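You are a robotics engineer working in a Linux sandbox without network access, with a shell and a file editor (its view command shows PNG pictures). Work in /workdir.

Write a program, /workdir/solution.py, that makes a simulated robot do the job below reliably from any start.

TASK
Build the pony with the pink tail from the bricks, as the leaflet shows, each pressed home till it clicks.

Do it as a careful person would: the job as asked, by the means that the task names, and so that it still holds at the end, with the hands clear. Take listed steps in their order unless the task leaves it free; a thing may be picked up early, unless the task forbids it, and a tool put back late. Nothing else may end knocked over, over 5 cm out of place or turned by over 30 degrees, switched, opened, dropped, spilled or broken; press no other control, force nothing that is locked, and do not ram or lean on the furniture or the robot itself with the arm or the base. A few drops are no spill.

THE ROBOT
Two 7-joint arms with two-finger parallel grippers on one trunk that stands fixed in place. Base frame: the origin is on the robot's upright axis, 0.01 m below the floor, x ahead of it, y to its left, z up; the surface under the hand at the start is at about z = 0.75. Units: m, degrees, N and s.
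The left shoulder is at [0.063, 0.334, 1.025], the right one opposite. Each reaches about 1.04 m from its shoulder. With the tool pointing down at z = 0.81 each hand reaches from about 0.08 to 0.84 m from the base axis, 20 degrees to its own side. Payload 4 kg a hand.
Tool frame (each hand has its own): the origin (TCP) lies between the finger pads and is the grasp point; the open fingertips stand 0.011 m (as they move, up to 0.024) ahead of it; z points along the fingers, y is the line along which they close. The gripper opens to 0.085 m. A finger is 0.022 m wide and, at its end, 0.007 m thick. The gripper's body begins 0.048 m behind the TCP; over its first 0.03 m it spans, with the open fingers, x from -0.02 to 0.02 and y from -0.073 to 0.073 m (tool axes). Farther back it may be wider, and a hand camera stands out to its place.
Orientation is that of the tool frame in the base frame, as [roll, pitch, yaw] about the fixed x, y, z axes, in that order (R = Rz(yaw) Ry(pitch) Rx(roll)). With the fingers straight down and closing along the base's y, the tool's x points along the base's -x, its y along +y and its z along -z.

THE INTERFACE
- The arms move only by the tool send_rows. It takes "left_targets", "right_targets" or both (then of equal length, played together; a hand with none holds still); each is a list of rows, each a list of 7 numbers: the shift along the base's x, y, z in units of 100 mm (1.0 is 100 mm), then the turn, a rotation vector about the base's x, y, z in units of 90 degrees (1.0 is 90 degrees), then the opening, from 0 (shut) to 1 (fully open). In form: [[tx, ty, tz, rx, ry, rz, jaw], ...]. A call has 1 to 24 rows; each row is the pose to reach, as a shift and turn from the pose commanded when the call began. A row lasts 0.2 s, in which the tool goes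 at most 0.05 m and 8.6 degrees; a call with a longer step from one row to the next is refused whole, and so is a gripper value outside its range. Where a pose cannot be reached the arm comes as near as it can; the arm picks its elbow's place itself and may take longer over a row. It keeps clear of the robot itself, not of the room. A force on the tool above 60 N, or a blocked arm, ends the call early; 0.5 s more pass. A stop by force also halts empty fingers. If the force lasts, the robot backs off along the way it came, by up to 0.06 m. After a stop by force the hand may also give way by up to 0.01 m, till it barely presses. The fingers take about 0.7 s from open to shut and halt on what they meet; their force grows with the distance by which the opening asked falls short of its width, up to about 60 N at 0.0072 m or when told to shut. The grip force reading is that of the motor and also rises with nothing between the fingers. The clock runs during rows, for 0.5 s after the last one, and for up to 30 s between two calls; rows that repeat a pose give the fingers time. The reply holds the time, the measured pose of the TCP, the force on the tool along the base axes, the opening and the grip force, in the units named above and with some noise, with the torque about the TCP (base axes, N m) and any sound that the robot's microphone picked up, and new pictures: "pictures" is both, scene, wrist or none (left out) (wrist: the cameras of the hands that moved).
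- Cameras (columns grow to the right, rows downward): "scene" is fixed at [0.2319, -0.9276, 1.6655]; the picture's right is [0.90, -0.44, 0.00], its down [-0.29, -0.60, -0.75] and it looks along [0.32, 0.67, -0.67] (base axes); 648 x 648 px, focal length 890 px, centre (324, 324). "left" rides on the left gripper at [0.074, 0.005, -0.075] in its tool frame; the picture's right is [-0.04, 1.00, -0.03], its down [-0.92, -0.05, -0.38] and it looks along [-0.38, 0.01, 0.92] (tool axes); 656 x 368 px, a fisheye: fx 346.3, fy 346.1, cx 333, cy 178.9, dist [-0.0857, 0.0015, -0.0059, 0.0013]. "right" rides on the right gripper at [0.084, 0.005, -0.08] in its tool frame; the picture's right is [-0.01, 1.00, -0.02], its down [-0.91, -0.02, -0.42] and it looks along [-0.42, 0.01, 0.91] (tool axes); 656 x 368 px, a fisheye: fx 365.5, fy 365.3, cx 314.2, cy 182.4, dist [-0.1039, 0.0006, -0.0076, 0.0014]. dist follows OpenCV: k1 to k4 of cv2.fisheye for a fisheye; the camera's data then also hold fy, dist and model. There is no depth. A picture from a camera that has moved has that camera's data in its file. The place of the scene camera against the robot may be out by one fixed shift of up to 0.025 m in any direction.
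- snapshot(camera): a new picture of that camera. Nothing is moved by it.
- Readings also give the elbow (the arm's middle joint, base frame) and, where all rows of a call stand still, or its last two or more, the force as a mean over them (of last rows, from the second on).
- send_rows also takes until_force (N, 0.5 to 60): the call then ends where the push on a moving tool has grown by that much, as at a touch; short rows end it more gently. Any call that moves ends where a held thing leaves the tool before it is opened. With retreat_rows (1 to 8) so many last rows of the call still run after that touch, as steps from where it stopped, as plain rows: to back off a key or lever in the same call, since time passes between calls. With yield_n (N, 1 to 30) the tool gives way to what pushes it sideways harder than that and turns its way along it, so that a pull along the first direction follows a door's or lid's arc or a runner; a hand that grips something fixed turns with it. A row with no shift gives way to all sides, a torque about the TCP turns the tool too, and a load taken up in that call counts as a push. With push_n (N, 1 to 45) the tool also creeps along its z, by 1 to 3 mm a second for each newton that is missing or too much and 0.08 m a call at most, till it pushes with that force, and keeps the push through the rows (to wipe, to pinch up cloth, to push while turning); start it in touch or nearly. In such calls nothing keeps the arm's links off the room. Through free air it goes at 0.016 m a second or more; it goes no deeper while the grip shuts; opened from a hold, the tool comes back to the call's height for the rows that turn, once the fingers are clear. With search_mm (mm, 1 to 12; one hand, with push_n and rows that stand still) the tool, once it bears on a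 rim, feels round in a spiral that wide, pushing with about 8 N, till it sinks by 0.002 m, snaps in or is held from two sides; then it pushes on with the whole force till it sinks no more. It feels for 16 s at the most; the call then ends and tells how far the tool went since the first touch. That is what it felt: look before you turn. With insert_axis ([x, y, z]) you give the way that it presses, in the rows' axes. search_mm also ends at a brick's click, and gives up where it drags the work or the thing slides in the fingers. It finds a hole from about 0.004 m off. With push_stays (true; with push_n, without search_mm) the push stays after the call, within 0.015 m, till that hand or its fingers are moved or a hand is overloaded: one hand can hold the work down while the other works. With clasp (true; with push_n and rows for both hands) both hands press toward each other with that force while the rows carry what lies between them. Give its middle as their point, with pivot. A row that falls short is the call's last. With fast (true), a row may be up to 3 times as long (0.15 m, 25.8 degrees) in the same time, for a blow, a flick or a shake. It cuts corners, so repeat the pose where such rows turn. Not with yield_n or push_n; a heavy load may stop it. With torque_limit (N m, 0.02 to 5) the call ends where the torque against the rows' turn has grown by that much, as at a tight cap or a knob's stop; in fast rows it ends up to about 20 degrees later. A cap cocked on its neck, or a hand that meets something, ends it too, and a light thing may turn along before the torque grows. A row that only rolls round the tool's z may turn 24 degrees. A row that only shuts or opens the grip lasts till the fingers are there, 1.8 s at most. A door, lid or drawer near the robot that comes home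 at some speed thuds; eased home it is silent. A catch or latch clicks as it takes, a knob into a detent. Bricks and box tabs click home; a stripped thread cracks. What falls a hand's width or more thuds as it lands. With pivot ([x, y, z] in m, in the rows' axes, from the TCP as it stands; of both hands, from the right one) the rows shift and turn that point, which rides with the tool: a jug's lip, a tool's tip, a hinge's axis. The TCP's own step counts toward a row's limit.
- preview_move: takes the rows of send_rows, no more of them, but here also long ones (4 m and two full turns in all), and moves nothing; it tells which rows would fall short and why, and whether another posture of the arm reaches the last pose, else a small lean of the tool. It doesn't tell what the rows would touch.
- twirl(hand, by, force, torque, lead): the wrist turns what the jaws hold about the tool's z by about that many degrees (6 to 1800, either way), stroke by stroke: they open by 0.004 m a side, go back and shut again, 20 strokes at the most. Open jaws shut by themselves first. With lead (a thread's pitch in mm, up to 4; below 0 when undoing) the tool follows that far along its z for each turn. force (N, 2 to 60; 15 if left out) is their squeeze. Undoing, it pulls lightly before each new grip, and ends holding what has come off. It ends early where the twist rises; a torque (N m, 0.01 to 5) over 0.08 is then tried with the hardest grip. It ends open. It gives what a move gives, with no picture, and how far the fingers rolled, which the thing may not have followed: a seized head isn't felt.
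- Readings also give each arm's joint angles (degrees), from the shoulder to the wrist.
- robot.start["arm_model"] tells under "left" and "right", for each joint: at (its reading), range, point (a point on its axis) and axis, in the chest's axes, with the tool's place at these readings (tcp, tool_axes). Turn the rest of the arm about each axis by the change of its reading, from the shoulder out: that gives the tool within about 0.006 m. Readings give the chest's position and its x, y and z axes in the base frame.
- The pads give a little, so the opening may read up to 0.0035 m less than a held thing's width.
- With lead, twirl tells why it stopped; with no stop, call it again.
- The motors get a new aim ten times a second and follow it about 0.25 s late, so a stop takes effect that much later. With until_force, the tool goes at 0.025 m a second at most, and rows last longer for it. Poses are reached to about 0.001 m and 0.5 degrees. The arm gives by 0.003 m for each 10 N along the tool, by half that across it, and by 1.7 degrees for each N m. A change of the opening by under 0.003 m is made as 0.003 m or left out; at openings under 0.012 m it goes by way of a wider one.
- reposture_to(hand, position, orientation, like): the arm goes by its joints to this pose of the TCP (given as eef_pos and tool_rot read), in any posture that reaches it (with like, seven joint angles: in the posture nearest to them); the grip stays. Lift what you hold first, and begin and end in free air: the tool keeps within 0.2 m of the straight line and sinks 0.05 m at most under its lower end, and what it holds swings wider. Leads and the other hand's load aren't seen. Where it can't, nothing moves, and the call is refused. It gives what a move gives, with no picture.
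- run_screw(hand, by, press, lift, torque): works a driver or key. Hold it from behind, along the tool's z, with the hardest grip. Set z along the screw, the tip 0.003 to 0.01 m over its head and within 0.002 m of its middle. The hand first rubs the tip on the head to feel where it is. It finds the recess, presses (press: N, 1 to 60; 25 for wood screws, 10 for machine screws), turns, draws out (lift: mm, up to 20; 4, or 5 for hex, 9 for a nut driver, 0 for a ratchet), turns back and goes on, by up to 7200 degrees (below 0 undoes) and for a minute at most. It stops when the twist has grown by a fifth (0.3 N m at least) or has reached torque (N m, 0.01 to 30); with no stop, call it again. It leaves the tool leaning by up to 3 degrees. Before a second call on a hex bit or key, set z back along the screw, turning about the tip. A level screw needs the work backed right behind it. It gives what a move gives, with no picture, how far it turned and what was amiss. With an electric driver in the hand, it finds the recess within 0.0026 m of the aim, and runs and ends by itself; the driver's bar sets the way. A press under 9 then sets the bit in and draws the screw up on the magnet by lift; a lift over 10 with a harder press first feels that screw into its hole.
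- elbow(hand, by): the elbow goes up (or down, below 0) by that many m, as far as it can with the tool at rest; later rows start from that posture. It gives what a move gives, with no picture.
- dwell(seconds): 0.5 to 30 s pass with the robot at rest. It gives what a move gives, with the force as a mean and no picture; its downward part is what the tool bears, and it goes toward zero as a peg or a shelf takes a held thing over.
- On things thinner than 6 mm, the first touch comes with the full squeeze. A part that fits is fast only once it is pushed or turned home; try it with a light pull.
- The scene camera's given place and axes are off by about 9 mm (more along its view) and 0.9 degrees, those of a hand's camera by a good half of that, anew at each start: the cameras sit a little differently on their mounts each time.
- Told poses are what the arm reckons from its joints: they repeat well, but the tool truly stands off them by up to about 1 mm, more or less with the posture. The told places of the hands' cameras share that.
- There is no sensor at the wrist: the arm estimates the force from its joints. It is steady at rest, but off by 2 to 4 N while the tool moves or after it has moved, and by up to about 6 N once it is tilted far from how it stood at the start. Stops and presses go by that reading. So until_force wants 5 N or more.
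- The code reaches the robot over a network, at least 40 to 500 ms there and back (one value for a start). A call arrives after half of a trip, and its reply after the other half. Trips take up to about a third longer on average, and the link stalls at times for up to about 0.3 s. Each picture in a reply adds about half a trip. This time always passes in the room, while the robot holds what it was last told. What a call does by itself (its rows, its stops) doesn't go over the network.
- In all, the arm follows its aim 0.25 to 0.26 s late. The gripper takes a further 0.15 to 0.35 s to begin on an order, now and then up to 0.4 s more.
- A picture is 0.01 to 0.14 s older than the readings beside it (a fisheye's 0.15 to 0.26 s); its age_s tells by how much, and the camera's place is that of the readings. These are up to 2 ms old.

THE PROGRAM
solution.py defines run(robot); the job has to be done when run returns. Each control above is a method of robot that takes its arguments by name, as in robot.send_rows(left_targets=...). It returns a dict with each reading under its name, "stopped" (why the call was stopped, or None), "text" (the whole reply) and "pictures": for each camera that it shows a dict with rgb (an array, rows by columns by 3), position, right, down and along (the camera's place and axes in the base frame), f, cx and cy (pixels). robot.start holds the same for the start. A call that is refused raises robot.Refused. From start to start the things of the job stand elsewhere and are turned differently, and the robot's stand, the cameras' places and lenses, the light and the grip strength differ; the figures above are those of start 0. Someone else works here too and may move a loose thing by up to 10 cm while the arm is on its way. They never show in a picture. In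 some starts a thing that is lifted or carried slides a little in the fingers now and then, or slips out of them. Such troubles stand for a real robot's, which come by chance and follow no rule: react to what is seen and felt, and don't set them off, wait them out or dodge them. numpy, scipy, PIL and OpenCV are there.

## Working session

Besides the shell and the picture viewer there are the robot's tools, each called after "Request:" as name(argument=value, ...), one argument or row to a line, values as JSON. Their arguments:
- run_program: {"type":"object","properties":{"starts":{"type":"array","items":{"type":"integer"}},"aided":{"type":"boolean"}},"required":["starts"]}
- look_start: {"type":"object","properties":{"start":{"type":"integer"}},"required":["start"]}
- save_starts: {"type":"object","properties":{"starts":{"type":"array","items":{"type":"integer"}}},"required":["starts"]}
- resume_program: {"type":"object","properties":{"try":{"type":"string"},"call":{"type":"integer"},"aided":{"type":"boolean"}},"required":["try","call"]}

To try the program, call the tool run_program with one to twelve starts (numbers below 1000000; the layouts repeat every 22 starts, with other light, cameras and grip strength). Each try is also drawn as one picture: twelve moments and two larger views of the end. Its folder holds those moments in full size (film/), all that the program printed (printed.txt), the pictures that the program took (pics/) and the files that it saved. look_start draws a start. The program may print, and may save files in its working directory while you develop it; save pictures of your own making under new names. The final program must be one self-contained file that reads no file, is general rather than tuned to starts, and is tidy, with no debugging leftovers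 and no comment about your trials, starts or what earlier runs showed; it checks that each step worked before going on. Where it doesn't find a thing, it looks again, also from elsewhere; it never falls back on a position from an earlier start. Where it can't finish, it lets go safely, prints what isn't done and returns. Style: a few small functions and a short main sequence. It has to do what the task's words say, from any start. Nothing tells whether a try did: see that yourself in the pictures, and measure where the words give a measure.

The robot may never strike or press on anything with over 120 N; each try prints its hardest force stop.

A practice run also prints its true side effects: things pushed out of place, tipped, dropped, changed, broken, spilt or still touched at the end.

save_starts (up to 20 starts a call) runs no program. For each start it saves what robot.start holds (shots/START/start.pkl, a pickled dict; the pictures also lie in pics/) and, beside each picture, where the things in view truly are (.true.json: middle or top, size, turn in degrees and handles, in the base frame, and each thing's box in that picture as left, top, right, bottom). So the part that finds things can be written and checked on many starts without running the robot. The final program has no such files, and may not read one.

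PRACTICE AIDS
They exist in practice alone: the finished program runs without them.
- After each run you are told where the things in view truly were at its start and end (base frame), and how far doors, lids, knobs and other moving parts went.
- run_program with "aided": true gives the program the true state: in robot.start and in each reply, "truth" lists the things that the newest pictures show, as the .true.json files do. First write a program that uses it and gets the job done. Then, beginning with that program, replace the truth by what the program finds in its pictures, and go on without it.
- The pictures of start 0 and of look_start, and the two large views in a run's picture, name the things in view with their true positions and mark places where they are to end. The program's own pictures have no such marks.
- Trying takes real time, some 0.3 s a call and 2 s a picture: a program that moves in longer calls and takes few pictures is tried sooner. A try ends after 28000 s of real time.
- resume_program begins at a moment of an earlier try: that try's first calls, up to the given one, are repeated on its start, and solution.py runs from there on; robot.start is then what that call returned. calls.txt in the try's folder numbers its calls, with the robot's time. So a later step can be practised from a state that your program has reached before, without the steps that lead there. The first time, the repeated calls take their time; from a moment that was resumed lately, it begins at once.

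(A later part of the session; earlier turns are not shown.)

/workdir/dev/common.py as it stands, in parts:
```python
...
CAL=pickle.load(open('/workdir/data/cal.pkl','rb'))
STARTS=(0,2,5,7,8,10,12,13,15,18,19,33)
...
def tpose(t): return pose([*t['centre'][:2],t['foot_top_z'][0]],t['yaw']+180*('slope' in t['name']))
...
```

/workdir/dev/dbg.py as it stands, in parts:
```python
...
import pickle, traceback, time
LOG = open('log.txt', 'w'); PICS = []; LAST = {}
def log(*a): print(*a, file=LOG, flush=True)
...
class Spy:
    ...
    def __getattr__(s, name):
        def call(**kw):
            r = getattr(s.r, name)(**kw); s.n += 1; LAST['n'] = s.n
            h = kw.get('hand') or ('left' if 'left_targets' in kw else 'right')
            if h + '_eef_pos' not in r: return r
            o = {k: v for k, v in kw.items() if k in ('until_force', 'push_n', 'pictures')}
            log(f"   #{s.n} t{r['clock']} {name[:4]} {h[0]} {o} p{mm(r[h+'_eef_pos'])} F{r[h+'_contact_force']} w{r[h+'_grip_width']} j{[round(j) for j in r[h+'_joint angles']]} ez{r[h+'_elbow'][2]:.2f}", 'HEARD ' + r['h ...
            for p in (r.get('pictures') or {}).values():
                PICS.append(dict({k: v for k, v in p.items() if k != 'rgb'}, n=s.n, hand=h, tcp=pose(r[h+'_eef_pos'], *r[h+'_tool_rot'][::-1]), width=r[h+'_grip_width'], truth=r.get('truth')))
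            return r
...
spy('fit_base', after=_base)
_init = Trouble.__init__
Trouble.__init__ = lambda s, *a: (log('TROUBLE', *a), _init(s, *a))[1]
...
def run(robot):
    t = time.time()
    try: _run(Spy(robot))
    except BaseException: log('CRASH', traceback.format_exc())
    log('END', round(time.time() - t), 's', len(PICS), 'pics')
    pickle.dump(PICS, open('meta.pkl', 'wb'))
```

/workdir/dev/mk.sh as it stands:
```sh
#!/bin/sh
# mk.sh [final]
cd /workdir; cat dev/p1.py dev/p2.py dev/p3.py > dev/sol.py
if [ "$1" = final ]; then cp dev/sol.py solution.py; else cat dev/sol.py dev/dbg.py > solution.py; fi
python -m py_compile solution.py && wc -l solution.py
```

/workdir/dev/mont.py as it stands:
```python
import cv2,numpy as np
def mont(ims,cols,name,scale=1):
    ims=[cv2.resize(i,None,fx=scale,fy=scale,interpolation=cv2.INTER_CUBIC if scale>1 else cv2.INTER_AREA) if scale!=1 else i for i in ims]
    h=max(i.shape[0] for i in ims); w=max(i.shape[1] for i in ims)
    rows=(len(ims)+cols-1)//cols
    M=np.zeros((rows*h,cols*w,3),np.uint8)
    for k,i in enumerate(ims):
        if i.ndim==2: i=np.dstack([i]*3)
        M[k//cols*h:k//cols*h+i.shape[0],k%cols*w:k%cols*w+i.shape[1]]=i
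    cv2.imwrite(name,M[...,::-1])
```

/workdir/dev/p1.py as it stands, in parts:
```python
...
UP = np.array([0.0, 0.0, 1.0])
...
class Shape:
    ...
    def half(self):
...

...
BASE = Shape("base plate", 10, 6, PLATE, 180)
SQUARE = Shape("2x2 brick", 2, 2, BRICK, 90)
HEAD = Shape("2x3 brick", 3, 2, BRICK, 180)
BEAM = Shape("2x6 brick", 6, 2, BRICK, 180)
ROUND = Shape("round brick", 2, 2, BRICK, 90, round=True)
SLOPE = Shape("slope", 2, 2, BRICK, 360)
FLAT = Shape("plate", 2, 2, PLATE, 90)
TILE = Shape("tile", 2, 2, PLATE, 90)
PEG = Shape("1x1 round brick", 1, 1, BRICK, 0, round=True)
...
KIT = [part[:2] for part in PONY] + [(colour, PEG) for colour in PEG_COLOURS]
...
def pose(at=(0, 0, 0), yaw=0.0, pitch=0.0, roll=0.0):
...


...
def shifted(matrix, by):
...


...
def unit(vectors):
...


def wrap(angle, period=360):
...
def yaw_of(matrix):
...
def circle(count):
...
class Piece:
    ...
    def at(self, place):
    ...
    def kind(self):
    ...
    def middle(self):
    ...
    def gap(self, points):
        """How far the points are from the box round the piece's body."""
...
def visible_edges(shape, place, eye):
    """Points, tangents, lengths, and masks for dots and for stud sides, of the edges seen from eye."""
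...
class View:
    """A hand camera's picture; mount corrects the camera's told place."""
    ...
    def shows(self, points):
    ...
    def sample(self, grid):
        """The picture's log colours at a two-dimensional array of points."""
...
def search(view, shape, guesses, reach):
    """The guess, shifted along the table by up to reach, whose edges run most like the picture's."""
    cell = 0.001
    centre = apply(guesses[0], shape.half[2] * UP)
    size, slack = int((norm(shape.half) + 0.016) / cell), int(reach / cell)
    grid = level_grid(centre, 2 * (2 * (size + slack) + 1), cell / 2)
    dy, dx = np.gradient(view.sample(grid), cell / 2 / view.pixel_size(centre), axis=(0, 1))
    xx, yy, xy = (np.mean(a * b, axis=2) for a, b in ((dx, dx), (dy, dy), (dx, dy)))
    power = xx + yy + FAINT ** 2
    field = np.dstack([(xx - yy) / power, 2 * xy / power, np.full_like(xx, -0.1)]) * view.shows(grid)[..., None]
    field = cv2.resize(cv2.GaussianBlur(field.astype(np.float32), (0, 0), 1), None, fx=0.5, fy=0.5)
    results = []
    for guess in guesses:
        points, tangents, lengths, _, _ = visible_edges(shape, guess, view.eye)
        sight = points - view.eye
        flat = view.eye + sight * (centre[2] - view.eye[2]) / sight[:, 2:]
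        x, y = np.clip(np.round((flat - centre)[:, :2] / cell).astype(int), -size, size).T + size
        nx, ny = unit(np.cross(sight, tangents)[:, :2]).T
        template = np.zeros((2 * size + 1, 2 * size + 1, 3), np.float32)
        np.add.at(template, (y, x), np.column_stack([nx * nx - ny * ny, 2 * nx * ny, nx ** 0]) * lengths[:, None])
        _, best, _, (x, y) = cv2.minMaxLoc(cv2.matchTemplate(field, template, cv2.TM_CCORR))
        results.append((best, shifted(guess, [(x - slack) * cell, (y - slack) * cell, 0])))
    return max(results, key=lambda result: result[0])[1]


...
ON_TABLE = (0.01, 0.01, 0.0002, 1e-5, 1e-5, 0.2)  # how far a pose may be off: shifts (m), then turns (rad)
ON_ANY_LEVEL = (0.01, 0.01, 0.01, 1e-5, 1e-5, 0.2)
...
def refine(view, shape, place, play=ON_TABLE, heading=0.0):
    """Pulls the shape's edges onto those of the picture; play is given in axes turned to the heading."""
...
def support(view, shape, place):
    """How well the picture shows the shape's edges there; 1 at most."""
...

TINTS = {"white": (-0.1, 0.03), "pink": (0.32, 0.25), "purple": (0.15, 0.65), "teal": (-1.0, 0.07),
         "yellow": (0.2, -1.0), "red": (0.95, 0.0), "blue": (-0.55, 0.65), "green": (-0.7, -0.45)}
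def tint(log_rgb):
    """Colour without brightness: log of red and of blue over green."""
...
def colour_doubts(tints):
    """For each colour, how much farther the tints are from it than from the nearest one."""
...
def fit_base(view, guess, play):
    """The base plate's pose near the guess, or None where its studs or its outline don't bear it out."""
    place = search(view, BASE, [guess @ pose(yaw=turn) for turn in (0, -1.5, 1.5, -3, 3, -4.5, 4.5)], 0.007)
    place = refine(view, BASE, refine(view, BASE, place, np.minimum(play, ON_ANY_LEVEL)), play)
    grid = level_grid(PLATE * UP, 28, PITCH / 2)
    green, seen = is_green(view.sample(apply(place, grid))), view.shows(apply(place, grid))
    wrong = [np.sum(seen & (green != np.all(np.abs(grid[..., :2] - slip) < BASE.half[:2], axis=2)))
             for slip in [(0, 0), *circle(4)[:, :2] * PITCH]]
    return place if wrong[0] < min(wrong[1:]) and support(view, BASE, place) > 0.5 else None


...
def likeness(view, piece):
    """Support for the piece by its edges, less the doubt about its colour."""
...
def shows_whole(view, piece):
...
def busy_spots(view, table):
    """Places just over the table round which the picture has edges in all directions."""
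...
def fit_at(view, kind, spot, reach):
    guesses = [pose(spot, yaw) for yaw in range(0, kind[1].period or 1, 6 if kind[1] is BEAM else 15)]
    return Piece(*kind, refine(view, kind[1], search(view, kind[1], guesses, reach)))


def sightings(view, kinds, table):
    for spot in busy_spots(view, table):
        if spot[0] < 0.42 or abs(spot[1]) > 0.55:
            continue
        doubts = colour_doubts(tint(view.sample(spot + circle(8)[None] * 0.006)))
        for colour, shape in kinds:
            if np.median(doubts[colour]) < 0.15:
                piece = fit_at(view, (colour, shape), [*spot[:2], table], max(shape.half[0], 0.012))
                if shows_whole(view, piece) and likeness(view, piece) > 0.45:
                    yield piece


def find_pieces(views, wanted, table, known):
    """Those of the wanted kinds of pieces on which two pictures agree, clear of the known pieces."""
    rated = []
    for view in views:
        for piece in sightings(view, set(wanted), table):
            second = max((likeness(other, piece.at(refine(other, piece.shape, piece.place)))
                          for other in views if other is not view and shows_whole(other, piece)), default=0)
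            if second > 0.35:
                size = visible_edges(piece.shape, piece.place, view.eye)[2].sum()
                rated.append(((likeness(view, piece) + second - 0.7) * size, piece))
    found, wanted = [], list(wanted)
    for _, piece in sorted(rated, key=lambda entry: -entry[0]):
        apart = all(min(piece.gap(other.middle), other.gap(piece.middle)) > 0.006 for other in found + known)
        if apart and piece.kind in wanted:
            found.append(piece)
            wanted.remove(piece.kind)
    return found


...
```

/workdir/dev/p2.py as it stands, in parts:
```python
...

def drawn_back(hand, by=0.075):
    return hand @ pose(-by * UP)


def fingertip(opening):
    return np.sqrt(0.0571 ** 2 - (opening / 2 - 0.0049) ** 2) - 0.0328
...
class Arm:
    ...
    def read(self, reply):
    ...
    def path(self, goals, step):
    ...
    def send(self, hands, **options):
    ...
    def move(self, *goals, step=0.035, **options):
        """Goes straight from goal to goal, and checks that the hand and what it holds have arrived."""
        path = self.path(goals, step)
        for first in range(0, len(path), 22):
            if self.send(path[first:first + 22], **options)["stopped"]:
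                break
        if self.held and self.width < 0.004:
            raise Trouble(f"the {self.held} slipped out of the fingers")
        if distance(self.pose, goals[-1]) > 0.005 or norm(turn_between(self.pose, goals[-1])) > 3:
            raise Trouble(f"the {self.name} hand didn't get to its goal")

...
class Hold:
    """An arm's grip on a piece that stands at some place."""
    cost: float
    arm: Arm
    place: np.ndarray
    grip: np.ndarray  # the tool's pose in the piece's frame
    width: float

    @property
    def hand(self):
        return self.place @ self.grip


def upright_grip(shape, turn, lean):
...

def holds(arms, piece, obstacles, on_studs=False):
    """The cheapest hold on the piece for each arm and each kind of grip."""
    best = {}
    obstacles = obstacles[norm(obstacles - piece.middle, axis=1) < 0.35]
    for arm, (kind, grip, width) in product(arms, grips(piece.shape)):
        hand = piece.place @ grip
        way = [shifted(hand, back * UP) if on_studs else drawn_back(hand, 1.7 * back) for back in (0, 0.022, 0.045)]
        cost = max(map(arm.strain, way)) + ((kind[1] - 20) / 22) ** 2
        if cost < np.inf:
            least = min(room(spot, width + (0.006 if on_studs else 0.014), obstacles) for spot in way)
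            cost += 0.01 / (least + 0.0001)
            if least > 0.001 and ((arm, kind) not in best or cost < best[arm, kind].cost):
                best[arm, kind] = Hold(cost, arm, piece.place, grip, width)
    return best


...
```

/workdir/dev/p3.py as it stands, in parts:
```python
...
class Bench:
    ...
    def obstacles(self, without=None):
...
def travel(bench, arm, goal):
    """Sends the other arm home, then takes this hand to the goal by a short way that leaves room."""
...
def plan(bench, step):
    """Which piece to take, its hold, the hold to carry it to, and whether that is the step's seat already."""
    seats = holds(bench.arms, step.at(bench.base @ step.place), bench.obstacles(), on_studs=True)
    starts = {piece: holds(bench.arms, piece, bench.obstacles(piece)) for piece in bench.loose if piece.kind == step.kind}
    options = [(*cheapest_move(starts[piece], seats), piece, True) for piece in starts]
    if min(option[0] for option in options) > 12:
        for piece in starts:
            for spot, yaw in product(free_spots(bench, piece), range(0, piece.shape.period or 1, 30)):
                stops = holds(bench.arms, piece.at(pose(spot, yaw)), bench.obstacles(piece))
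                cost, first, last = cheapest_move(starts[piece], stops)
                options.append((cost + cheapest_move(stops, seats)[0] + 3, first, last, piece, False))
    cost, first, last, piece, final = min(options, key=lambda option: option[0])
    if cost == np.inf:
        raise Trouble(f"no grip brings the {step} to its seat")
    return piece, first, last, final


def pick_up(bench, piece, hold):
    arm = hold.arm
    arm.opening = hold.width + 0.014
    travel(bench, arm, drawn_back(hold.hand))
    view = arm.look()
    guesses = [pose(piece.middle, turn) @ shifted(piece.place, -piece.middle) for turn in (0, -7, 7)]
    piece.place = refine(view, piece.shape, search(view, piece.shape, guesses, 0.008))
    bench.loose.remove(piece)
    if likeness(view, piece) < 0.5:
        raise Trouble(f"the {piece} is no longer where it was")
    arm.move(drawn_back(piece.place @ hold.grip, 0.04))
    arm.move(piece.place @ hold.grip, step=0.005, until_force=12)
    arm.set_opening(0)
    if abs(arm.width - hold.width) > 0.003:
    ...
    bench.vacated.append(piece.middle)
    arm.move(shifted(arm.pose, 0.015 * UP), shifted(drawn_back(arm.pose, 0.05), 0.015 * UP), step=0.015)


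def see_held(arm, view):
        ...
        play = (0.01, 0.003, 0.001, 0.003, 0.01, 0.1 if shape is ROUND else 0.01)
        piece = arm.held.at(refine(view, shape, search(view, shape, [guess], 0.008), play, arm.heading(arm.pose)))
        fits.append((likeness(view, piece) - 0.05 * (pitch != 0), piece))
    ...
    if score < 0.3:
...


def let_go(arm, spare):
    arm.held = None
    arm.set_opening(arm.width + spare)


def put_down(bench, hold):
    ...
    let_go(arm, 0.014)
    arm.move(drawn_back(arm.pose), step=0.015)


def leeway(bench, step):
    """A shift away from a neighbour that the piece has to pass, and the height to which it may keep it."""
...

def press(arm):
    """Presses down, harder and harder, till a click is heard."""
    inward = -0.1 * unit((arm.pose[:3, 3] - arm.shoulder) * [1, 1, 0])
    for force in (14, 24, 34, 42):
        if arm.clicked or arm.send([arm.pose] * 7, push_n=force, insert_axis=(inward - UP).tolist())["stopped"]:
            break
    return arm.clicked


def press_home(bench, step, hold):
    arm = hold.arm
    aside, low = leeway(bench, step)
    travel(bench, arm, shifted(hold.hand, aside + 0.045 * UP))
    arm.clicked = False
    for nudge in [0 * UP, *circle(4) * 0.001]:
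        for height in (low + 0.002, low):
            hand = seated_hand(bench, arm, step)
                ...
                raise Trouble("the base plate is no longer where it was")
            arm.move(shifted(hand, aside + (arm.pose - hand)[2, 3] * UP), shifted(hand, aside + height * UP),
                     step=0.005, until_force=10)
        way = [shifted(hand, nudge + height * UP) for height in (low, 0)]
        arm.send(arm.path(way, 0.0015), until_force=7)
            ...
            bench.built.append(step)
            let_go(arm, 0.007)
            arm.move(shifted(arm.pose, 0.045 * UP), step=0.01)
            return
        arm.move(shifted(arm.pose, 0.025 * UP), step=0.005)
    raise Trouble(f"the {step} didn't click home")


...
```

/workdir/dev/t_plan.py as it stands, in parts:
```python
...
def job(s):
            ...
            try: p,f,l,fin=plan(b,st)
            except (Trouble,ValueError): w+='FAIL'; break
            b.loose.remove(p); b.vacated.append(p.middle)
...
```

Request:
run_program(
  starts=[0,2],
  aided=true,
)

```text
start 0: the program ran to its end; ended at 202 s after 83 calls; force stops 0; side effects: none; picture: runs/009_start0/film.png
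truly, at the start (base frame, m): green base plate middle [0.673, -0.129, 0.755], turned -108.0 degrees; purple two-by-two brick middle [0.603, 0.186, 0.762], turned 122.0 degrees; purple two-by-two brick middle [0.729, 0.243, 0.762], turned 70.0 degrees; pink round brick middle [0.536, -0.188, 0.762], turned 96.0 degrees; white two-by-two brick middle [0.687, -0.253, 0.762], turned -85.0 degrees; white two-by-two brick middle [0.523, 0.147, 0.762], turned -86.0 degrees; pink round brick middle [0.71, 0.042, 0.762], turned 78.0 degrees; white two-by-six brick middle [0.661, 0.125, 0.762], turned 79.0 degrees; pink two-by-two sloped brick middle [0.607, -0.391, 0.762], turned -87.0 degrees; white two-by-two sloped brick middle [0.531, -0.288, 0.762], turned -75.0 degrees; teal two-by-two building plate middle [0.714, 0.099, 0.755], turned 55.0 degrees; white two-by-two brick middle [0.513, -0.387, 0.762], turned 64.0 degrees; yellow two-by-two building tile middle [0.658, 0.029, 0.753], turned -78.0 degrees; white two-by-two brick middle [0.835, 0.226, 0.762], turned 91.0 degrees; white two-by-three brick middle [0.534, 0.088, 0.762], turned 175.0 degrees; pink two-by-two sloped brick middle [0.669, 0.227, 0.762], turned -98.0 degrees
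truly, at the end (base frame, m): green base plate middle [0.674, -0.128, 0.755], turned -109.0 degrees; purple two-by-two brick middle [0.603, 0.186, 0.762], turned 122.0 degrees; purple two-by-two brick middle [0.729, 0.243, 0.762], turned 70.0 degrees; pink round brick middle [0.689, -0.083, 0.768], turned 161.0 degrees; white two-by-two brick middle [0.687, -0.253, 0.762], turned -85.0 degrees; white two-by-two brick middle [0.523, 0.147, 0.762], turned -86.0 degrees; pink round brick middle [0.71, 0.042, 0.762], turned 78.0 degrees; white two-by-six brick middle [0.661, 0.125, 0.762], turned 79.0 degrees; pink two-by-two sloped brick middle [0.607, -0.391, 0.762], turned -87.0 degrees; white two-by-two sloped brick middle [0.531, -0.288, 0.762], turned -75.0 degrees; teal two-by-two building plate middle [0.714, 0.099, 0.755], turned 55.0 degrees; white two-by-two brick middle [0.513, -0.387, 0.762], turned 64.0 degrees; yellow two-by-two building tile middle [0.658, 0.029, 0.753], turned -78.0 degrees; white two-by-two brick middle [0.835, 0.226, 0.762], turned 91.0 degrees; white two-by-three brick middle [0.534, 0.088, 0.762], turned 175.0 degrees; pink two-by-two sloped brick middle [0.669, 0.227, 0.762], turned -98.0 degrees
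Trying again: the left hand didn't get to its goal.
The pony isn't finished: the left hand didn't get to its goal.

start 2: the program ran to its end; ended at 223 s after 83 calls; force stops 0; side effects: none; picture: runs/009_start2/film.png
truly, at the start (base frame, m): green base plate middle [0.663, -0.081, 0.751], turned -89.0 degrees; purple two-by-two brick middle [0.595, -0.367, 0.757], turned 86.0 degrees; purple two-by-two brick middle [0.684, 0.196, 0.757], turned 94.0 degrees; pink round brick middle [0.749, -0.342, 0.757], turned 82.0 degrees; white two-by-two brick middle [0.529, 0.124, 0.757], turned -79.0 degrees; white two-by-two brick middle [0.542, -0.129, 0.757], turned -101.0 degrees; pink round brick middle [0.665, -0.26, 0.757], turned 84.0 degrees; white two-by-six brick middle [0.575, 0.012, 0.757], turned 65.0 degrees; pink two-by-two sloped brick middle [0.632, 0.131, 0.757], turned -91.0 degrees; white two-by-two sloped brick middle [0.7, -0.219, 0.757], turned -77.0 degrees; teal two-by-two building plate middle [0.784, 0.162, 0.751], turned 101.0 degrees; white two-by-two brick middle [0.712, 0.081, 0.757], turned 38.0 degrees; yellow two-by-two building tile middle [0.688, 0.259, 0.749], turned -78.0 degrees; white two-by-two brick middle [0.622, -0.417, 0.757], turned 88.0 degrees; white two-by-three brick middle [0.577, -0.288, 0.757], turned -101.0 degrees; pink two-by-two sloped brick middle [0.764, 0.112, 0.757], turned -86.0 degrees
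truly, at the end (base frame, m): green base plate middle [0.664, -0.081, 0.751], turned -90.0 degrees; purple two-by-two brick middle [0.595, -0.367, 0.757], turned 86.0 degrees; purple two-by-two brick middle [0.684, 0.196, 0.757], turned 94.0 degrees; pink round brick middle [0.664, -0.033, 0.764], turned 90.0 degrees; white two-by-two brick middle [0.529, 0.124, 0.757], turned -79.0 degrees; white two-by-two brick middle [0.542, -0.129, 0.757], turned -101.0 degrees; pink round brick middle [0.665, -0.26, 0.757], turned 84.0 degrees; white two-by-six brick middle [0.575, 0.012, 0.757], turned 65.0 degrees; pink two-by-two sloped brick middle [0.632, 0.131, 0.757], turned -91.0 degrees; white two-by-two sloped brick middle [0.7, -0.219, 0.757], turned -77.0 degrees; teal two-by-two building plate middle [0.784, 0.162, 0.751], turned 101.0 degrees; white two-by-two brick middle [0.712, 0.081, 0.757], turned 38.0 degrees; yellow two-by-two building tile middle [0.688, 0.259, 0.749], turned -78.0 degrees; white two-by-two brick middle [0.622, -0.417, 0.757], turned 88.0 degrees; white two-by-three brick middle [0.577, -0.288, 0.757], turned -101.0 degrees; pink two-by-two sloped brick middle [0.764, 0.112, 0.757], turned -86.0 degrees
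Trying again: the right hand didn't get to its goal.
The pony isn't finished: the right hand didn't get to its goal.
```

```bash
cd /workdir && grep -v '^   #' runs/009_start0/log.txt | grep -v '^  base' ; sed -n '/^PLAN 0/,$p' runs/009_start0/log.txt | cut -c1-230; tail -32 runs/009_start2/log.txt | grep -v '{}' | cut -c1-230
```

```text
MOUNT [0.0, 5.0, -1.3] [672.8, -129.9, 750.2] -107.9 0.3
MOUNT [0.5, 3.3, 5.3] [672.6, -129.7, 749.5] -107.8 0.4
PEGS yrryb 3
SURVEY () {} 123 s missing []
PLAN 0 pink round brick | left az-84 tilt34 reach0.569 cost0.8 at[535.0, -188.0, 750.0] -> left az-18 tilt34 reach0.581 cost2.4 at[687.0, -84.0, 756.0] final
  held [-11.7, 0.5, 30.6] change [0.1, 0.5, 0.0] [-0.3 -0.   0.5] like 0.73
  held [-11.9, 0.7, 30.7] change [-0.2, 0.1, 0.1] [ 0.1 -0.  -0.1] like 0.73
TROUBLE the left hand didn't get to its goal
END 212 s 30 pics
PLAN 0 pink round brick | left az-84 tilt34 reach0.569 cost0.8 at[535.0, -188.0, 750.0] -> left az-18 tilt34 reach0.581 cost2.4 at[687.0, -84.0, 756.0] final
   #63 t161.9 send r {} p[499.8, -450.3, 999.6] F[-0.1, 1.1, 0.1] w0.0853 j[-51, 13, -36, 109, 1, 40, 16] ez1.44  
   #64 t163.4 repo r {} p[500.0, -449.8, 999.5] F[0.0, -0.5, 0.6] w0.0853 j[-38, 11, -20, 109, -4, 40, 21] ez1.44  
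   #65 t168.7 send l {} p[529.5, -140.1, 843.3] F[-0.4, -1.6, -3.0] w0.0452 j[12, 55, -41, 84, 13, 27, 43] ez1.27  
   #66 t169.7 send l {'pictures': 'wrist'} p[529.8, -139.7, 843.6] F[-0.5, -1.7, -2.9] w0.0452 j[11, 55, -41, 84, 13, 27, 43] ez1.27  
   #67 t170.5 send l {} p[534.1, -158.8, 814.6] F[-1.8, 0.5, -1.0] w0.0452 j[15, 58, -39, 81, 13, 25, 42] ez1.25  
   #68 t172.6 send l {'until_force': 12} p[534.3, -181.1, 781.9] F[-2.0, -0.1, -0.6] w0.0452 j[18, 62, -37, 79, 14, 22, 42] ez1.23  
   #69 t174.4 send l {} p[534.8, -181.3, 782.0] F[0.3, 1.6, -2.2] w0.0316 j[18, 62, -37, 79, 14, 22, 42] ez1.23  
   #70 t176.1 send l {} p[531.0, -153.1, 838.9] F[-1.0, 0.1, -2.6] w0.0316 j[14, 56, -40, 82, 13, 26, 42] ez1.27  
   #71 t179.1 send l {} p[680.6, -82.1, 833.1] F[2.3, 0.7, -2.1] w0.0316 j[46, 52, 16, 77, -2, 20, -20] ez1.28  
   #72 t180.0 send l {'pictures': 'wrist'} p[680.3, -82.0, 832.7] F[2.3, 0.5, -2.0] w0.0316 j[46, 52, 16, 77, -2, 20, -20] ez1.28  
  held [-11.7, 0.5, 30.6] change [0.1, 0.5, 0.0] [-0.3 -0.   0.5] like 0.73
  base [673.0, -130.2, 750.1] -107.90 change [0.4, -0.4, 0.3] sup 0.69 seen 0.52
   #73 t182.6 send l {'until_force': 10} p[681.0, -81.6, 796.8] F[0.5, 0.2, -0.2] w0.0316 j[48, 56, 18, 77, -3, 17, -22] ez1.26  
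   #74 t183.7 send l {'pictures': 'wrist'} p[681.2, -81.7, 797.1] F[0.6, 0.4, 0.0] w0.0316 j[48, 56, 18, 77, -3, 17, -22] ez1.26  
  held [-11.9, 0.7, 30.7] change [-0.2, 0.1, 0.1] [ 0.1 -0.  -0.1] like 0.73
  base [673.0, -130.1, 750.3] -107.90 change [0.1, 0.1, 0.5] sup 0.70 seen 0.56
   #75 t184.9 send l {'until_force': 10} p[681.3, -81.9, 795.5] F[-0.3, 1.7, -1.1] w0.0316 j[47, 56, 17, 77, -3, 16, -22] ez1.26  
   #76 t186.6 send l {'until_force': 7} p[681.4, -81.6, 791.6] F[-0.4, 2.7, 4.3] w0.0316 j[47, 56, 16, 77, -3, 15, -21] ez1.26  
   #77 t188.6 send l {'push_n': 14} p[682.8, -83.3, 790.7] F[-0.6, 3.7, 14.2] w0.0316 j[47, 57, 17, 78, -3, 14, -22] ez1.25  
   #78 t190.5 send l {'push_n': 24} p[684.6, -84.8, 788.3] F[-2.6, 4.0, 23.7] w0.0316 j[47, 57, 17, 78, -3, 13, -22] ez1.25  
   #79 t192.5 send l {'push_n': 34} p[685.8, -85.9, 787.8] F[-3.4, 3.5, 35.7] w0.0316 j[48, 57, 18, 78, -3, 12, -22] ez1.25 HEARD click 
   #80 t194.0 send l {} p[687.6, -87.3, 784.9] F[1.5, 0.5, 31.1] w0.0384 j[48, 58, 18, 78, -3, 11, -22] ez1.25  
   #81 t195.5 send l {} p[677.6, -79.5, 797.7] F[0.8, -1.7, -0.2] w0.0376 j[47, 56, 17, 78, -2, 16, -21] ez1.26  STOP stopped in row 5 (left hand): the held thing left the tool; the commanded pose is now the measured one
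TROUBLE the left hand didn't get to its goal
   #82 t200.5 send l {} p[499.8, 450.2, 999.9] F[0.7, 0.2, 1.2] w0.0376 j[-9, 10, 14, 110, -16, 41, 32] ez1.44  
   #83 t201.7 send r {} p[500.3, -450.0, 999.9] F[0.0, 0.2, 0.4] w0.0853 j[-38, 11, -20, 109, -4, 40, 21] ez1.44  
END 212 s 30 pics
   #60 t144.7 send r {'pictures': 'wrist'} p[760.1, -100.0, 955.6] F[-1.4, 2.1, 1.7] w0.0852 j[16, 44, -14, 67, 33, 44, -43] ez1.33  
   #62 t148.7 send r {'pictures': 'wrist'} p[759.9, -299.8, 955.7] F[-0.6, -0.5, 0.3] w0.0852 j[-10, 40, -22, 79, 29, 34, -24] ez1.35  
   #64 t152.1 send r {'pictures': 'wrist'} p[640.1, -299.5, 955.0] F[-1.0, -0.5, 1.0] w0.0852 j[-13, 29, -25, 94, 24, 38, -23] ez1.39  
   #66 t155.6 send r {'pictures': 'wrist'} p[520.2, -300.7, 955.7] F[1.2, 0.0, 0.3] w0.0852 j[-18, 15, -28, 116, 21, 29, -24] ez1.43  
PLAN 0 pink round brick | right az-8 tilt34 reach0.508 cost0.9 at[749.0, -343.0, 745.0] -> right az1 tilt34 reach0.515 cost2.4 at[663.0, -33.0, 752.0] final
   #68 t190.3 send r {'pictures': 'wrist'} p[699.4, -335.1, 839.7] F[-1.7, 0.8, 1.4] w0.0452 j[5, 41, 4, 101, 37, 6, -47] ez1.34  
   #70 t194.2 send r {'until_force': 12} p[740.6, -342.1, 776.8] F[-1.4, -0.4, 1.7] w0.0452 j[5, 51, 6, 94, 36, 2, -46] ez1.29  
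   #74 t203.0 send r {'pictures': 'wrist'} p[655.3, -33.0, 828.1] F[-2.2, -0.5, 1.0] w0.0316 j[41, 46, 11, 92, 39, 18, -70] ez1.31  
  held [-11.1, 0.9, 30.9] change [0.6, 0.9, 0.3] [-0.1 -0.   0.1] like 0.71
  base [663.5, -81.4, 745.6] -89.36 change [0.2, -0.3, 0.1] sup 0.68 seen 0.54
   #75 t206.0 send r {'until_force': 10} p[654.8, -32.8, 792.1] F[-1.3, -0.1, 2.4] w0.0316 j[44, 50, 15, 93, 39, 13, -73] ez1.29  
   #76 t207.3 send r {'pictures': 'wrist'} p[655.2, -32.8, 792.9] F[-1.3, 0.0, 2.5] w0.0316 j[44, 50, 15, 93, 39, 13, -73] ez1.29  
  held [-11.4, 0.6, 30.7] change [-0.3, -0.3, -0.2] [ 0.1 -0.  -0.1] like 0.74
  base [663.2, -81.4, 745.4] -89.38 change [-0.3, 0.0, -0.0] sup 0.71 seen 0.58
   #77 t208.9 send r {'until_force': 10} p[655.0, -32.7, 790.5] F[-1.6, 0.3, 2.2] w0.0316 j[44, 50, 15, 93, 39, 12, -73] ez1.29  
   #78 t210.9 send r {'until_force': 7} p[655.2, -33.1, 786.5] F[-2.6, 0.5, 6.3] w0.0316 j[44, 51, 16, 93, 39, 12, -73] ez1.29  
   #79 t213.1 send r {'push_n': 14} p[655.0, -33.1, 783.4] F[-3.6, -0.2, 13.9] w0.0316 j[45, 51, 17, 93, 39, 11, -74] ez1.29 HEARD click 
TROUBLE the right hand didn't get to its goal
END 203 s 32 pics
```

```bash
cd /workdir && cat >> dev/common.py <<'E'
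import glob,json,os
def load(run):
    """pics of a spied run, with rgb"""
    d=glob.glob(f'/workdir/runs/{run}')[0]; M=pickle.load(open(d+'/meta.pkl','rb'))
    fs=sorted((f for f in glob.glob(d+'/pics/*.png') if not os.path.basename(f).startswith('000')),key=lambda f:int(os.path.basename(f).split('_')[0]))
    assert len(fs)==len(M),(len(fs),len(M))
    for p,f in zip(M,fs): p['rgb']=cv2.imread(f)[...,::-1].copy()
    return M
SH={s.name:s for s in (BASE,SQUARE,HEAD,BEAM,ROUND,SLOPE,FLAT,TILE,PEG)}
def mounts(M):
    out={}
    for p in M:
        if p.get('mount') is not None: out[p['hand']]=p['mount']
    return out
E
python - <<'E'
s=open('dev/dbg.py').read()
s=s.replace("_init = Trouble","""_look = Arm.look
def look(s):
    v = _look(s); PICS[-1]['mount'] = s.mount; return v
Arm.look = look
_init = Trouble""")
s=s.replace("""'STOP ' + r['stopped'][:110] if r['stopped'] else '')""","""'STOP ' + r['stopped'][:110] if r['stopped'] else {k: str(v)[:130] for k, v in r.items() if not k.startswith(('left', 'right', 'chest', 'stop')) and k not in ('text', 'pictures', 'truth', 'clock', 'heard')} or '')
            CALLS.append((s.n, name, kw, {k: v for k, v in r.items() if k not in ('pictures', 'text', 'truth')}))""")
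s=s.replace("PICS = [];","PICS = []; CALLS = [];").replace("    pickle.dump(PICS,","    pickle.dump((robot.start.get('arm_model'), CALLS), open('calls.pkl', 'wb'))\n    pickle.dump(PICS,")
open('dev/dbg.py','w').write(s)
s=open('dev/p1.py').read()
a=s.index('def sightings('); b=s.index('    found, wanted = [], list(wanted)')
s=s[:a]+'''def sightings(view, spot, kinds, table):
    """The pieces of these kinds that the picture seems to show at the spot."""
    doubts = colour_doubts(tint(view.sample(spot + circle(8)[None] * 0.006)))
    foot = [*spot[:2], table]
    kinds = [kind for kind in kinds if np.median(doubts[kind[0]]) < 0.15]
    if support(view, SQUARE, fit_at(view, ("white", SQUARE), foot, 0.016).place) < 0.3:
        kinds = [kind for kind in kinds if kind[0] != "white"]
    pieces = [fit_at(view, kind, foot, max(kind[1].half[0], 0.012)) for kind in kinds]
    return [piece for piece in pieces if shows_whole(view, piece) and likeness(view, piece) > 0.45]


def spots_to_examine(views, table, known):
    """Each busy spot with the two views that have it most squarely below them."""
    pairs = [(view, spot) for view in views for spot in busy_spots(view, table)
             if spot[0] > 0.42 and abs(spot[1]) < 0.55 and all(piece.gap(spot) > 0.006 for piece in known)]
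    chosen = []
    for view, spot in sorted(pairs, key=lambda pair: norm(pair[0].eye - pair[1])):
        if view.shows(spot + circle(8) * 0.025).all() and sum(norm(spot - other) < 0.02 for _, other in chosen) < 2:
            chosen.append((view, spot))
    return chosen


def find_pieces(views, wanted, table, known):
    """Those of the wanted kinds of pieces on which two pictures agree, clear of the known pieces."""
    rated = []
    for view, spot in spots_to_examine(views, table, known):
        for piece in sightings(view, spot, set(wanted), table):
            second = max((likeness(other, piece.at(refine(other, piece.shape, piece.place)))
                          for other in views if other is not view and shows_whole(other, piece)), default=0)
            if second > 0.35:
                size = visible_edges(piece.shape, piece.place, view.eye)[2].sum()
                rated.append(((likeness(view, piece) + second - 0.7) * size, piece))
'''+s[b:]
open('dev/p1.py','w').write(s)
E
dev/mk.sh; cat > dev/t_det.py <<'E'
from common import *
from multiprocessing import Pool
PEGS=pickle.load(open('data/pegs.pkl','rb'))
def job(s):
    P,T=pickle.load(open(f'data/{s}.pkl','rb')); t0=time.time()
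    V=[View(p,CAL[s,p['hand']][0]) for p in P if p['tag']=='survey']; B=CAL[s,'right'][1]
    F=find_pieces(V,KIT,B[2,3],[Piece('green',BASE,B)]); o=f'{s} {time.time()-t0:.0f}s '; ok=[]
    for t in [Piece(*kind(t),tpose(t)) for t in T[1:]]+[Piece(c,PEG,p) for c,p in PEGS[s]]:
        m=[f for f in F if f.kind==t.kind and norm(f.middle-t.middle)<0.005 and f.place[2,2]>0.9 and abs(wrap(yaw_of(f.place)-yaw_of(t.place),f.shape.period or 1))<6]
        ok+=m
        if not m: o+=f'\n   MISSING {t} {t.middle.round(2)}'
    for f in F:
        if f not in ok: o+=f'\n   WRONG {f} {f.middle.round(2)} {f.place[2,:3].round(1)}'
    return o
if __name__=='__main__':
    cv2.setNumThreads(1)
    print(' '.join(Pool(2).map(job,[s for s in STARTS if s not in(5,7)])))
E
OMP_NUM_THREADS=1 python dev/t_det.py; cd dev; cd ..; OMP_NUM_THREADS=1 python -c "
import sys; sys.path.insert(0,'dev')
import cProfile,pstats,t_det
cProfile.run('t_det.job(0)','/tmp/p'); pstats.Stats('/tmp/p').sort_stats('tottime').print_stats(8)" | tail -14 | cut -c1-150
```

```text
1125 solution.py
0 16s  2 14s  8 14s  10 14s 
   MISSING white slope [0.67 0.17 0.76]
   WRONG white slope [0.67 0.17 0.76] [0. 0. 1.] 12 13s  13 15s  15 12s  18 18s  19 15s  33 14s 
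   Ordered by: internal time
   List reduced from 291 to 8 due to restriction <8>

   ncalls  tottime  percall  cumtime  percall filename:lineno(function)
     3274    6.181    0.002    6.181    0.002 {matchTemplate}
    11012    1.919    0.000    2.189    0.000 /workdir/dev/sol.py:260(project)
    62936    1.179    0.000    1.179    0.000 {method 'reduce' of 'numpy.ufunc' objects}
     5374    0.676    0.000    0.676    0.000 {remap}
     3666    0.525    0.000    1.865    0.001 /workdir/dev/sol.py:325(edge_offsets)
      611    0.293    0.000    3.408    0.006 /workdir/dev/sol.py:346(refine)
     7698    0.241    0.000    0.782    0.000 /workdir/dev/sol.py:220(visible_edges)
    18172    0.227    0.000    0.322    0.000 /workdir/dev/sol.py:71(pose)
```

```bash
cd /workdir && python - <<'E'
s=open('dev/p1.py').read()
s=s.replace('''    """The guess, shifted along the table by up to reach, whose edges run most like the picture's."""''','''    """The guesses, each shifted along the table by up to reach to where it fits best, the likeliest first."""''')
s=s.replace("    return max(results, key=lambda result: result[0])[1]\n","    return [place for _, place in sorted(results, key=lambda result: -result[0])]\n")
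s=s.replace('''TINTS = {''','''def fit(view, shape, guesses, reach, play=ON_TABLE):
    places = [refine(view, shape, place, play) for place in search(view, shape, guesses, reach)[:3]]
    return max(places, key=lambda place: support(view, shape, place))


TINTS = {''')
s=s.replace('''    place = search(view, BASE, [guess @ pose(yaw=turn) for turn in (0, -1.5, 1.5, -3, 3, -4.5, 4.5)], 0.007)
    place = refine(view, BASE, refine(view, BASE, place, np.minimum(play, ON_ANY_LEVEL)), play)
''','''    guesses = [guess @ pose(yaw=turn) for turn in np.linspace(-4.5, 4.5, 7)]
    place = refine(view, BASE, fit(view, BASE, guesses, 0.007, np.minimum(play, ON_ANY_LEVEL)), play)
''')
s=s.replace("refine(view, kind[1], search(view, kind[1], guesses, reach))","fit(view, kind[1], guesses, reach)")
open('dev/p1.py','w').write(s)

s=open('dev/p2.py').read()
s=s.replace('''    width: float

    @property
    def hand(self):
        return self.place @ self.grip
''','''    width: float
    hover: np.ndarray  # the hand's pose from which it comes, and to which it goes back

    @property
    def hand(self):
        return self.place @ self.grip
''')
s=s.replace('''def holds(arms, piece, obstacles, on_studs=False):
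    """The cheapest hold on the piece for each arm and each kind of grip."""''','''def holds(arms, piece, obstacles, spare=0.014, from_above=False):
    """The cheapest hold on the piece for each arm and kind of grip, with room to open the fingers by spare."""''')
s=s.replace('''        way = [shifted(hand, back * UP) if on_studs else drawn_back(hand, 1.7 * back) for back in (0, 0.022, 0.045)]
''','''        back = 0.035 * UP if from_above else -0.065 * hand[:3, 2]
        way = [hand] + [shifted(hand, 0.01 * UP + part * back) for part in (0, 0.5, 1)]
''').replace("width + (0.006 if on_studs else 0.014)","width + spare").replace("piece.place, grip, width)","piece.place, grip, width, way[-1])")
s=s.replace('''def drawn_back(hand, by=0.075):
    return hand @ pose(-by * UP)


''','')
s=s.replace('''            if self.send(path[first:first + 22], **options)["stopped"]:
                break
''','''            stopped = self.send(path[first:first + 22], **options)["stopped"]
            if stopped and "left the tool" in stopped and not self.held:
                return self.move(*goals, step=step, **options)
            if stopped:
                break
''')
open('dev/p2.py','w').write(s)

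s=open('dev/p3.py').read()
s=s.replace("bench.obstacles(), on_studs=True)","bench.obstacles(), 0.008, leeway(bench, step)[0].any())")
s=s.replace("travel(bench, arm, drawn_back(hold.hand))","travel(bench, arm, hold.hover)")
s=s.replace('''    guesses = [pose(piece.middle, turn) @ shifted(piece.place, -piece.middle) for turn in (0, -7, 7)]
    piece.place = refine(view, piece.shape, search(view, piece.shape, guesses, 0.008))
''','''    guesses = [pose(piece.middle, turn) @ shifted(piece.place, -piece.middle) for turn in (0, -7, 7)]
    piece.place = fit(view, piece.shape, guesses, 0.008)
''')
s=s.replace('''    arm.move(drawn_back(piece.place @ hold.grip, 0.04))
    arm.move(piece.place @ hold.grip, step=0.005, until_force=12)
''','''    hand = piece.place @ hold.grip
    arm.move(shifted(hand, 0.6 * (hold.hover - hold.hand)[:3, 3]))
    arm.move(hand, step=0.005, until_force=12)
''')
s=s.replace("    arm.move(shifted(arm.pose, 0.015 * UP), shifted(drawn_back(arm.pose, 0.05), 0.015 * UP), step=0.015)\n","    withdraw(hold)\n")
s=s.replace("    arm.move(drawn_back(arm.pose), step=0.015)\n","    withdraw(hold)\n")
s=s.replace('''            let_go(arm, 0.007)
            arm.move(shifted(arm.pose, 0.045 * UP), step=0.01)
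''','''            let_go(arm, 0.009)
            withdraw(hold)
''')
s=s.replace("        arm.move(shifted(arm.pose, 0.025 * UP), step=0.005)\n","        withdraw(hold)\n")
s=s.replace("def pick_up(",'''def withdraw(hold):
    arm = hold.arm
    arm.move(shifted(arm.pose, 0.01 * UP), shifted(arm.pose, (hold.hover - hold.hand)[:3, 3]), step=0.01)


def pick_up(''')
s=s.replace("search(view, shape, [guess], 0.008), play","search(view, shape, [guess], 0.008)[0], play")
s=s.replace("shifted(hold.hand, aside + 0.045 * UP))","shifted(hold.hover, aside))")
s=s.replace('''            arm.move(shifted(hand, aside + (arm.pose - hand)[2, 3] * UP), shifted(hand, aside + height * UP),
                     step=0.005, until_force=10)
''','''            if height > low:
                arm.move(shifted(hand, aside + (hold.hover - hold.hand)[:3, 3]))
            arm.move(shifted(hand, aside + height * UP), step=0.005, until_force=10)
''').replace("(low + 0.002, low)","(low + 0.003, low)")
a=s.index('def press(arm)'); b=s.index('def press_home')
s=s[:a]+'''def press(arm):
    """Presses down, harder and harder, till a click is heard."""
    stroke = -0.005 * (0.4 * unit((arm.pose[:3, 3] - arm.shoulder) * [1, 1, 0]) + UP)
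    total = 0 * UP
    for _ in range(8):
        reply = arm.send(arm.path([shifted(arm.pose, stroke)], 0.003))
        total = total + stroke
        if arm.clicked or reply["stopped"] or reply[f"{arm.name}_contact_force"][2] > 38:
            break
    if not reply["stopped"]:
        arm.send(arm.path([shifted(arm.pose, -total)], 0.005))
    return arm.clicked


'''+s[b:]
open('dev/p3.py','w').write(s)
E
dev/mk.sh; sed -i "s/w+='FAIL'; break/w+='FAIL'+str([(p.middle[:2].round(2).tolist(),round(yaw_of(p.place))) for p in b.loose if p.kind==st.kind]); break/" dev/t_plan.py; OMP_NUM_THREADS=1 python dev/t_plan.py | awk '{printf "%s ",$1; for(i=3;i<=NF;i++) if ($i ~ /FAIL|\]|>/ || i>NF-5) printf "%s ",$i; print ""}'; python - <<'E'
import json,glob,numpy as np
for s in range(22):
    seen={}
    for f in glob.glob(f'shots/{s}/pics/*.true.json')+glob.glob(f'shots/{s}/*.true.json'):
        J=json.load(open(f)); J=J if isinstance(J,list) else J.get('things',J)
        for t in J:
            if 'slope' in t['name'] or 'six' in t['name']: seen[tuple(t.get('centre',t.get('middle')))]=t
    o=[]
    for c,t in seen.items():
        d=min(np.hypot(c[0]-.063,c[1]-y) for y in(.334,-.334))
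        if d>0.69: o.append((t['name'][-12:-6],c[:2],t['yaw'],round(float(d),2)))
    if o: print(s,o)
E
```

```text
1143 solution.py
0 l18>r18/-180:2 r18/105:1 r18/90:2 r42/-150:8 r26/90:3 r18/75:2 
2 l26>r18/-180:2 r18/105:1 r18/90:2 r34/-180:8 r18/90:2 l34/45:2 
5 l18>r18/-180:2 r18/105:1 l26/90:2 r34/-180:8 r18/90:2 l18/45:1 
7 r26>r18/-180:3 l26/75:2 r18/90:2 r34/-180:8 l18/90:2 FAIL[] 
8 FAIL[([0.85, -0.28], 92)] r18/105:1 r18/90:2 r34/-180:8 r18/90:2 l18/45:1 
10 r18>l18/0:1 l18>l18/0:2 FAIL[([0.77, -0.17], 105)] FAIL[([0.86, 0.02], -1)] r34/90:4 l18/45:1 
12 l34>l18/0:3 FAIL[([0.91, 0.27], 85)] FAIL[([0.63, -0.3], 77)] FAIL[([0.51, 0.18], 0)] r18/90:3 l18/45:1 
13 l26>r26/-180:2 l26/105:1 l18/90:2 r34/-180:8 r26/90:3 r42/105:5 
15 r50>r10/-180:3 l18>r18/-180:1 l34/105:2 r26/90:2 r42/-135:5 l26/90:2 l26/75:2 
18 l26>r18/-180:3 r18/105:1 r42/90:5 r58/165:16 r18/90:2 r18/45:2 
19 r18>l34/0:3 r18>l34/0:4 l18>l42/0:7 r26/105:2 r26/90:2 r58/165:17 l26/90:3 l18/45:1 
33 r18>l18/0:1 l18>l18/0:3 r26>l26/0:2 FAIL[([0.54, 0.16], 0)] r18/90:2 l18/45:1 
1 [('sloped', (0.768, 0.226), -82.0, 0.71), ('sloped', (0.82, -0.148), -107.0, 0.78)]
2 [('sloped', (0.764, 0.112), -86.0, 0.74)]
3 [('sloped', (0.8, -0.032), -91.0, 0.8), ('sloped', (0.771, -0.38), -123.0, 0.71)]
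5 [('sloped', (0.728, 0.135), -93.0, 0.69), ('sloped', (0.752, -0.296), -97.0, 0.69)]
6 [('sloped', (0.764, 0.056), -134.0, 0.75)]
7 [('sloped', (0.777, -0.12), -104.0, 0.75)]
8 [('sloped', (0.849, -0.275), -88.0, 0.79)]
9 [('sloped', (0.758, 0.291), -68.0, 0.7), ('sloped', (0.771, -0.235), -87.0, 0.71)]
10 [('by-six', (0.755, 0.215), 83.0, 0.7), ('sloped', (0.77, -0.167), -75.0, 0.73)]
11 [('sloped', (0.773, 0.204), -59.0, 0.72), ('sloped', (0.804, -0.207), -62.0, 0.75)]
12 [('sloped', (0.91, 0.266), -95.0, 0.85), ('sloped', (0.857, 0.159), -44.0, 0.81)]
13 [('sloped', (0.77, 0.21), -63.0, 0.72), ('sloped', (0.798, 0.343), -105.0, 0.74)]
15 [('sloped', (0.766, 0.058), -101.0, 0.76)]
16 [('sloped', (0.833, 0.179), -79.0, 0.79), ('sloped', (0.777, 0.098), -80.0, 0.75)]
17 [('sloped', (0.844, 0.305), -65.0, 0.78)]
18 [('sloped', (0.731, 0.091), -86.0, 0.71)]
20 [('sloped', (0.803, 0.321), -58.0, 0.74)]
```

Request:
run_program(
  starts=[0,2],
  aided=true,
)

```text
start 0: the program ran to its end; ended at 275 s after 133 calls; force stops 0; side effects: pony is still touched; picture: runs/010_start0/film.png
truly, at the start (base frame, m): green base plate middle [0.673, -0.129, 0.755], turned -108.0 degrees; purple two-by-two brick middle [0.603, 0.186, 0.762], turned 122.0 degrees; purple two-by-two brick middle [0.729, 0.243, 0.762], turned 70.0 degrees; pink round brick middle [0.536, -0.188, 0.762], turned 96.0 degrees; white two-by-two brick middle [0.687, -0.253, 0.762], turned -85.0 degrees; white two-by-two brick middle [0.523, 0.147, 0.762], turned -86.0 degrees; pink round brick middle [0.71, 0.042, 0.762], turned 78.0 degrees; white two-by-six brick middle [0.661, 0.125, 0.762], turned 79.0 degrees; pink two-by-two sloped brick middle [0.607,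 -0.391, 0.762], turned -87.0 degrees; white two-by-two sloped brick middle [0.531, -0.288, 0.762], turned -75.0 degrees; teal two-by-two building plate middle [0.714, 0.099, 0.755], turned 55.0 degrees; white two-by-two brick middle [0.513, -0.387, 0.762], turned 64.0 degrees; yellow two-by-two building tile middle [0.658, 0.029, 0.753], turned -78.0 degrees; white two-by-two brick middle [0.835, 0.226, 0.762], turned 91.0 degrees; white two-by-three brick middle [0.534, 0.088, 0.762], turned 175.0 degrees; pink two-by-two sloped brick middle [0.669, 0.227, 0.762], turned -98.0 degrees
truly, at the end (base frame, m): green base plate middle [0.5, 0.499, 0.966], turned -90.0 degrees; purple two-by-two brick middle [0.504, 0.514, 0.979], turned -180.0 degrees; purple two-by-two brick middle [0.503, 0.45, 0.979], turned 90.0 degrees; pink round brick middle [0.504, 0.546, 0.979], turned -180.0 degrees; white two-by-two brick middle [0.687, -0.253, 0.762], turned -85.0 degrees; white two-by-two brick middle [0.523, 0.147, 0.762], turned -86.0 degrees; pink round brick middle [0.71, 0.042, 0.762], turned 78.0 degrees; white two-by-six brick middle [0.661, 0.125, 0.762], turned 79.0 degrees; pink two-by-two sloped brick middle [0.607, -0.391, 0.762], turned -87.0 degrees; white two-by-two sloped brick middle [0.531, -0.288, 0.762], turned -75.0 degrees; teal two-by-two building plate middle [0.714, 0.099, 0.755], turned 55.0 degrees; white two-by-two brick middle [0.513, -0.387, 0.762], turned 64.0 degrees; yellow two-by-two building tile middle [0.658, 0.029, 0.753], turned -78.0 degrees; white two-by-two brick middle [0.835, 0.226, 0.762], turned 91.0 degrees; white two-by-three brick middle [0.534, 0.088, 0.762], turned 175.0 degrees; pink two-by-two sloped brick middle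 [0.669, 0.227, 0.762], turned -98.0 degrees
Trying again: the base plate is no longer where it was.
The pony isn't finished: the base plate is no longer where it was.

start 2: the program ran to its end; ended at 477 s after 211 calls; force stops 0; side effects: pony is still touched; picture: runs/010_start2/film.png
truly, at the start (base frame, m): green base plate middle [0.663, -0.081, 0.751], turned -89.0 degrees; purple two-by-two brick middle [0.595, -0.367, 0.757], turned 86.0 degrees; purple two-by-two brick middle [0.684, 0.196, 0.757], turned 94.0 degrees; pink round brick middle [0.749, -0.342, 0.757], turned 82.0 degrees; white two-by-two brick middle [0.529, 0.124, 0.757], turned -79.0 degrees; white two-by-two brick middle [0.542, -0.129, 0.757], turned -101.0 degrees; pink round brick middle [0.665, -0.26, 0.757], turned 84.0 degrees; white two-by-six brick middle [0.575, 0.012, 0.757], turned 65.0 degrees; pink two-by-two sloped brick middle [0.632, 0.131, 0.757], turned -91.0 degrees; white two-by-two sloped brick middle [0.7, -0.219, 0.757], turned -77.0 degrees; teal two-by-two building plate middle [0.784, 0.162, 0.751], turned 101.0 degrees; white two-by-two brick middle [0.712, 0.081, 0.757], turned 38.0 degrees; yellow two-by-two building tile middle [0.688, 0.259, 0.749], turned -78.0 degrees; white two-by-two brick middle [0.622, -0.417, 0.757], turned 88.0 degrees; white two-by-three brick middle [0.577, -0.288, 0.757], turned -101.0 degrees; pink two-by-two sloped brick middle [0.764, 0.112, 0.757], turned -86.0 degrees
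truly, at the end (base frame, m): green base plate middle [0.662, -0.081, 0.751], turned -89.0 degrees; purple two-by-two brick middle [0.663, -0.129, 0.764], turned -179.0 degrees; purple two-by-two brick middle [0.662, -0.065, 0.764], turned 1.0 degrees; pink round brick middle [0.661, -0.033, 0.764], turned 91.0 degrees; white two-by-two brick middle [0.662, -0.065, 0.785], turned 1.0 degrees; white two-by-two brick middle [0.663, -0.129, 0.787], turned -89.0 degrees; pink round brick middle [0.661, -0.033, 0.783], turned 91.0 degrees; white two-by-six brick middle [0.575, 0.012, 0.757], turned 65.0 degrees; pink two-by-two sloped brick middle [0.506, 0.45, 0.982], turned -180.0 degrees; white two-by-two sloped brick middle [0.7, -0.219, 0.757], turned -77.0 degrees; teal two-by-two building plate middle [0.784, 0.162, 0.751], turned 101.0 degrees; white two-by-two brick middle [0.712, 0.081, 0.757], turned 38.0 degrees; yellow two-by-two building tile middle [0.688, 0.259, 0.749], turned -78.0 degrees; white two-by-two brick middle [0.622, -0.417, 0.757], turned 88.0 degrees; white two-by-three brick middle [0.577, -0.288, 0.757], turned -101.0 degrees; pink two-by-two sloped brick middle [0.764, 0.112, 0.757], turned -86.0 degrees
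Trying again: the base plate is no longer where it was.
The pony isn't finished: the base plate is no longer where it was.
```

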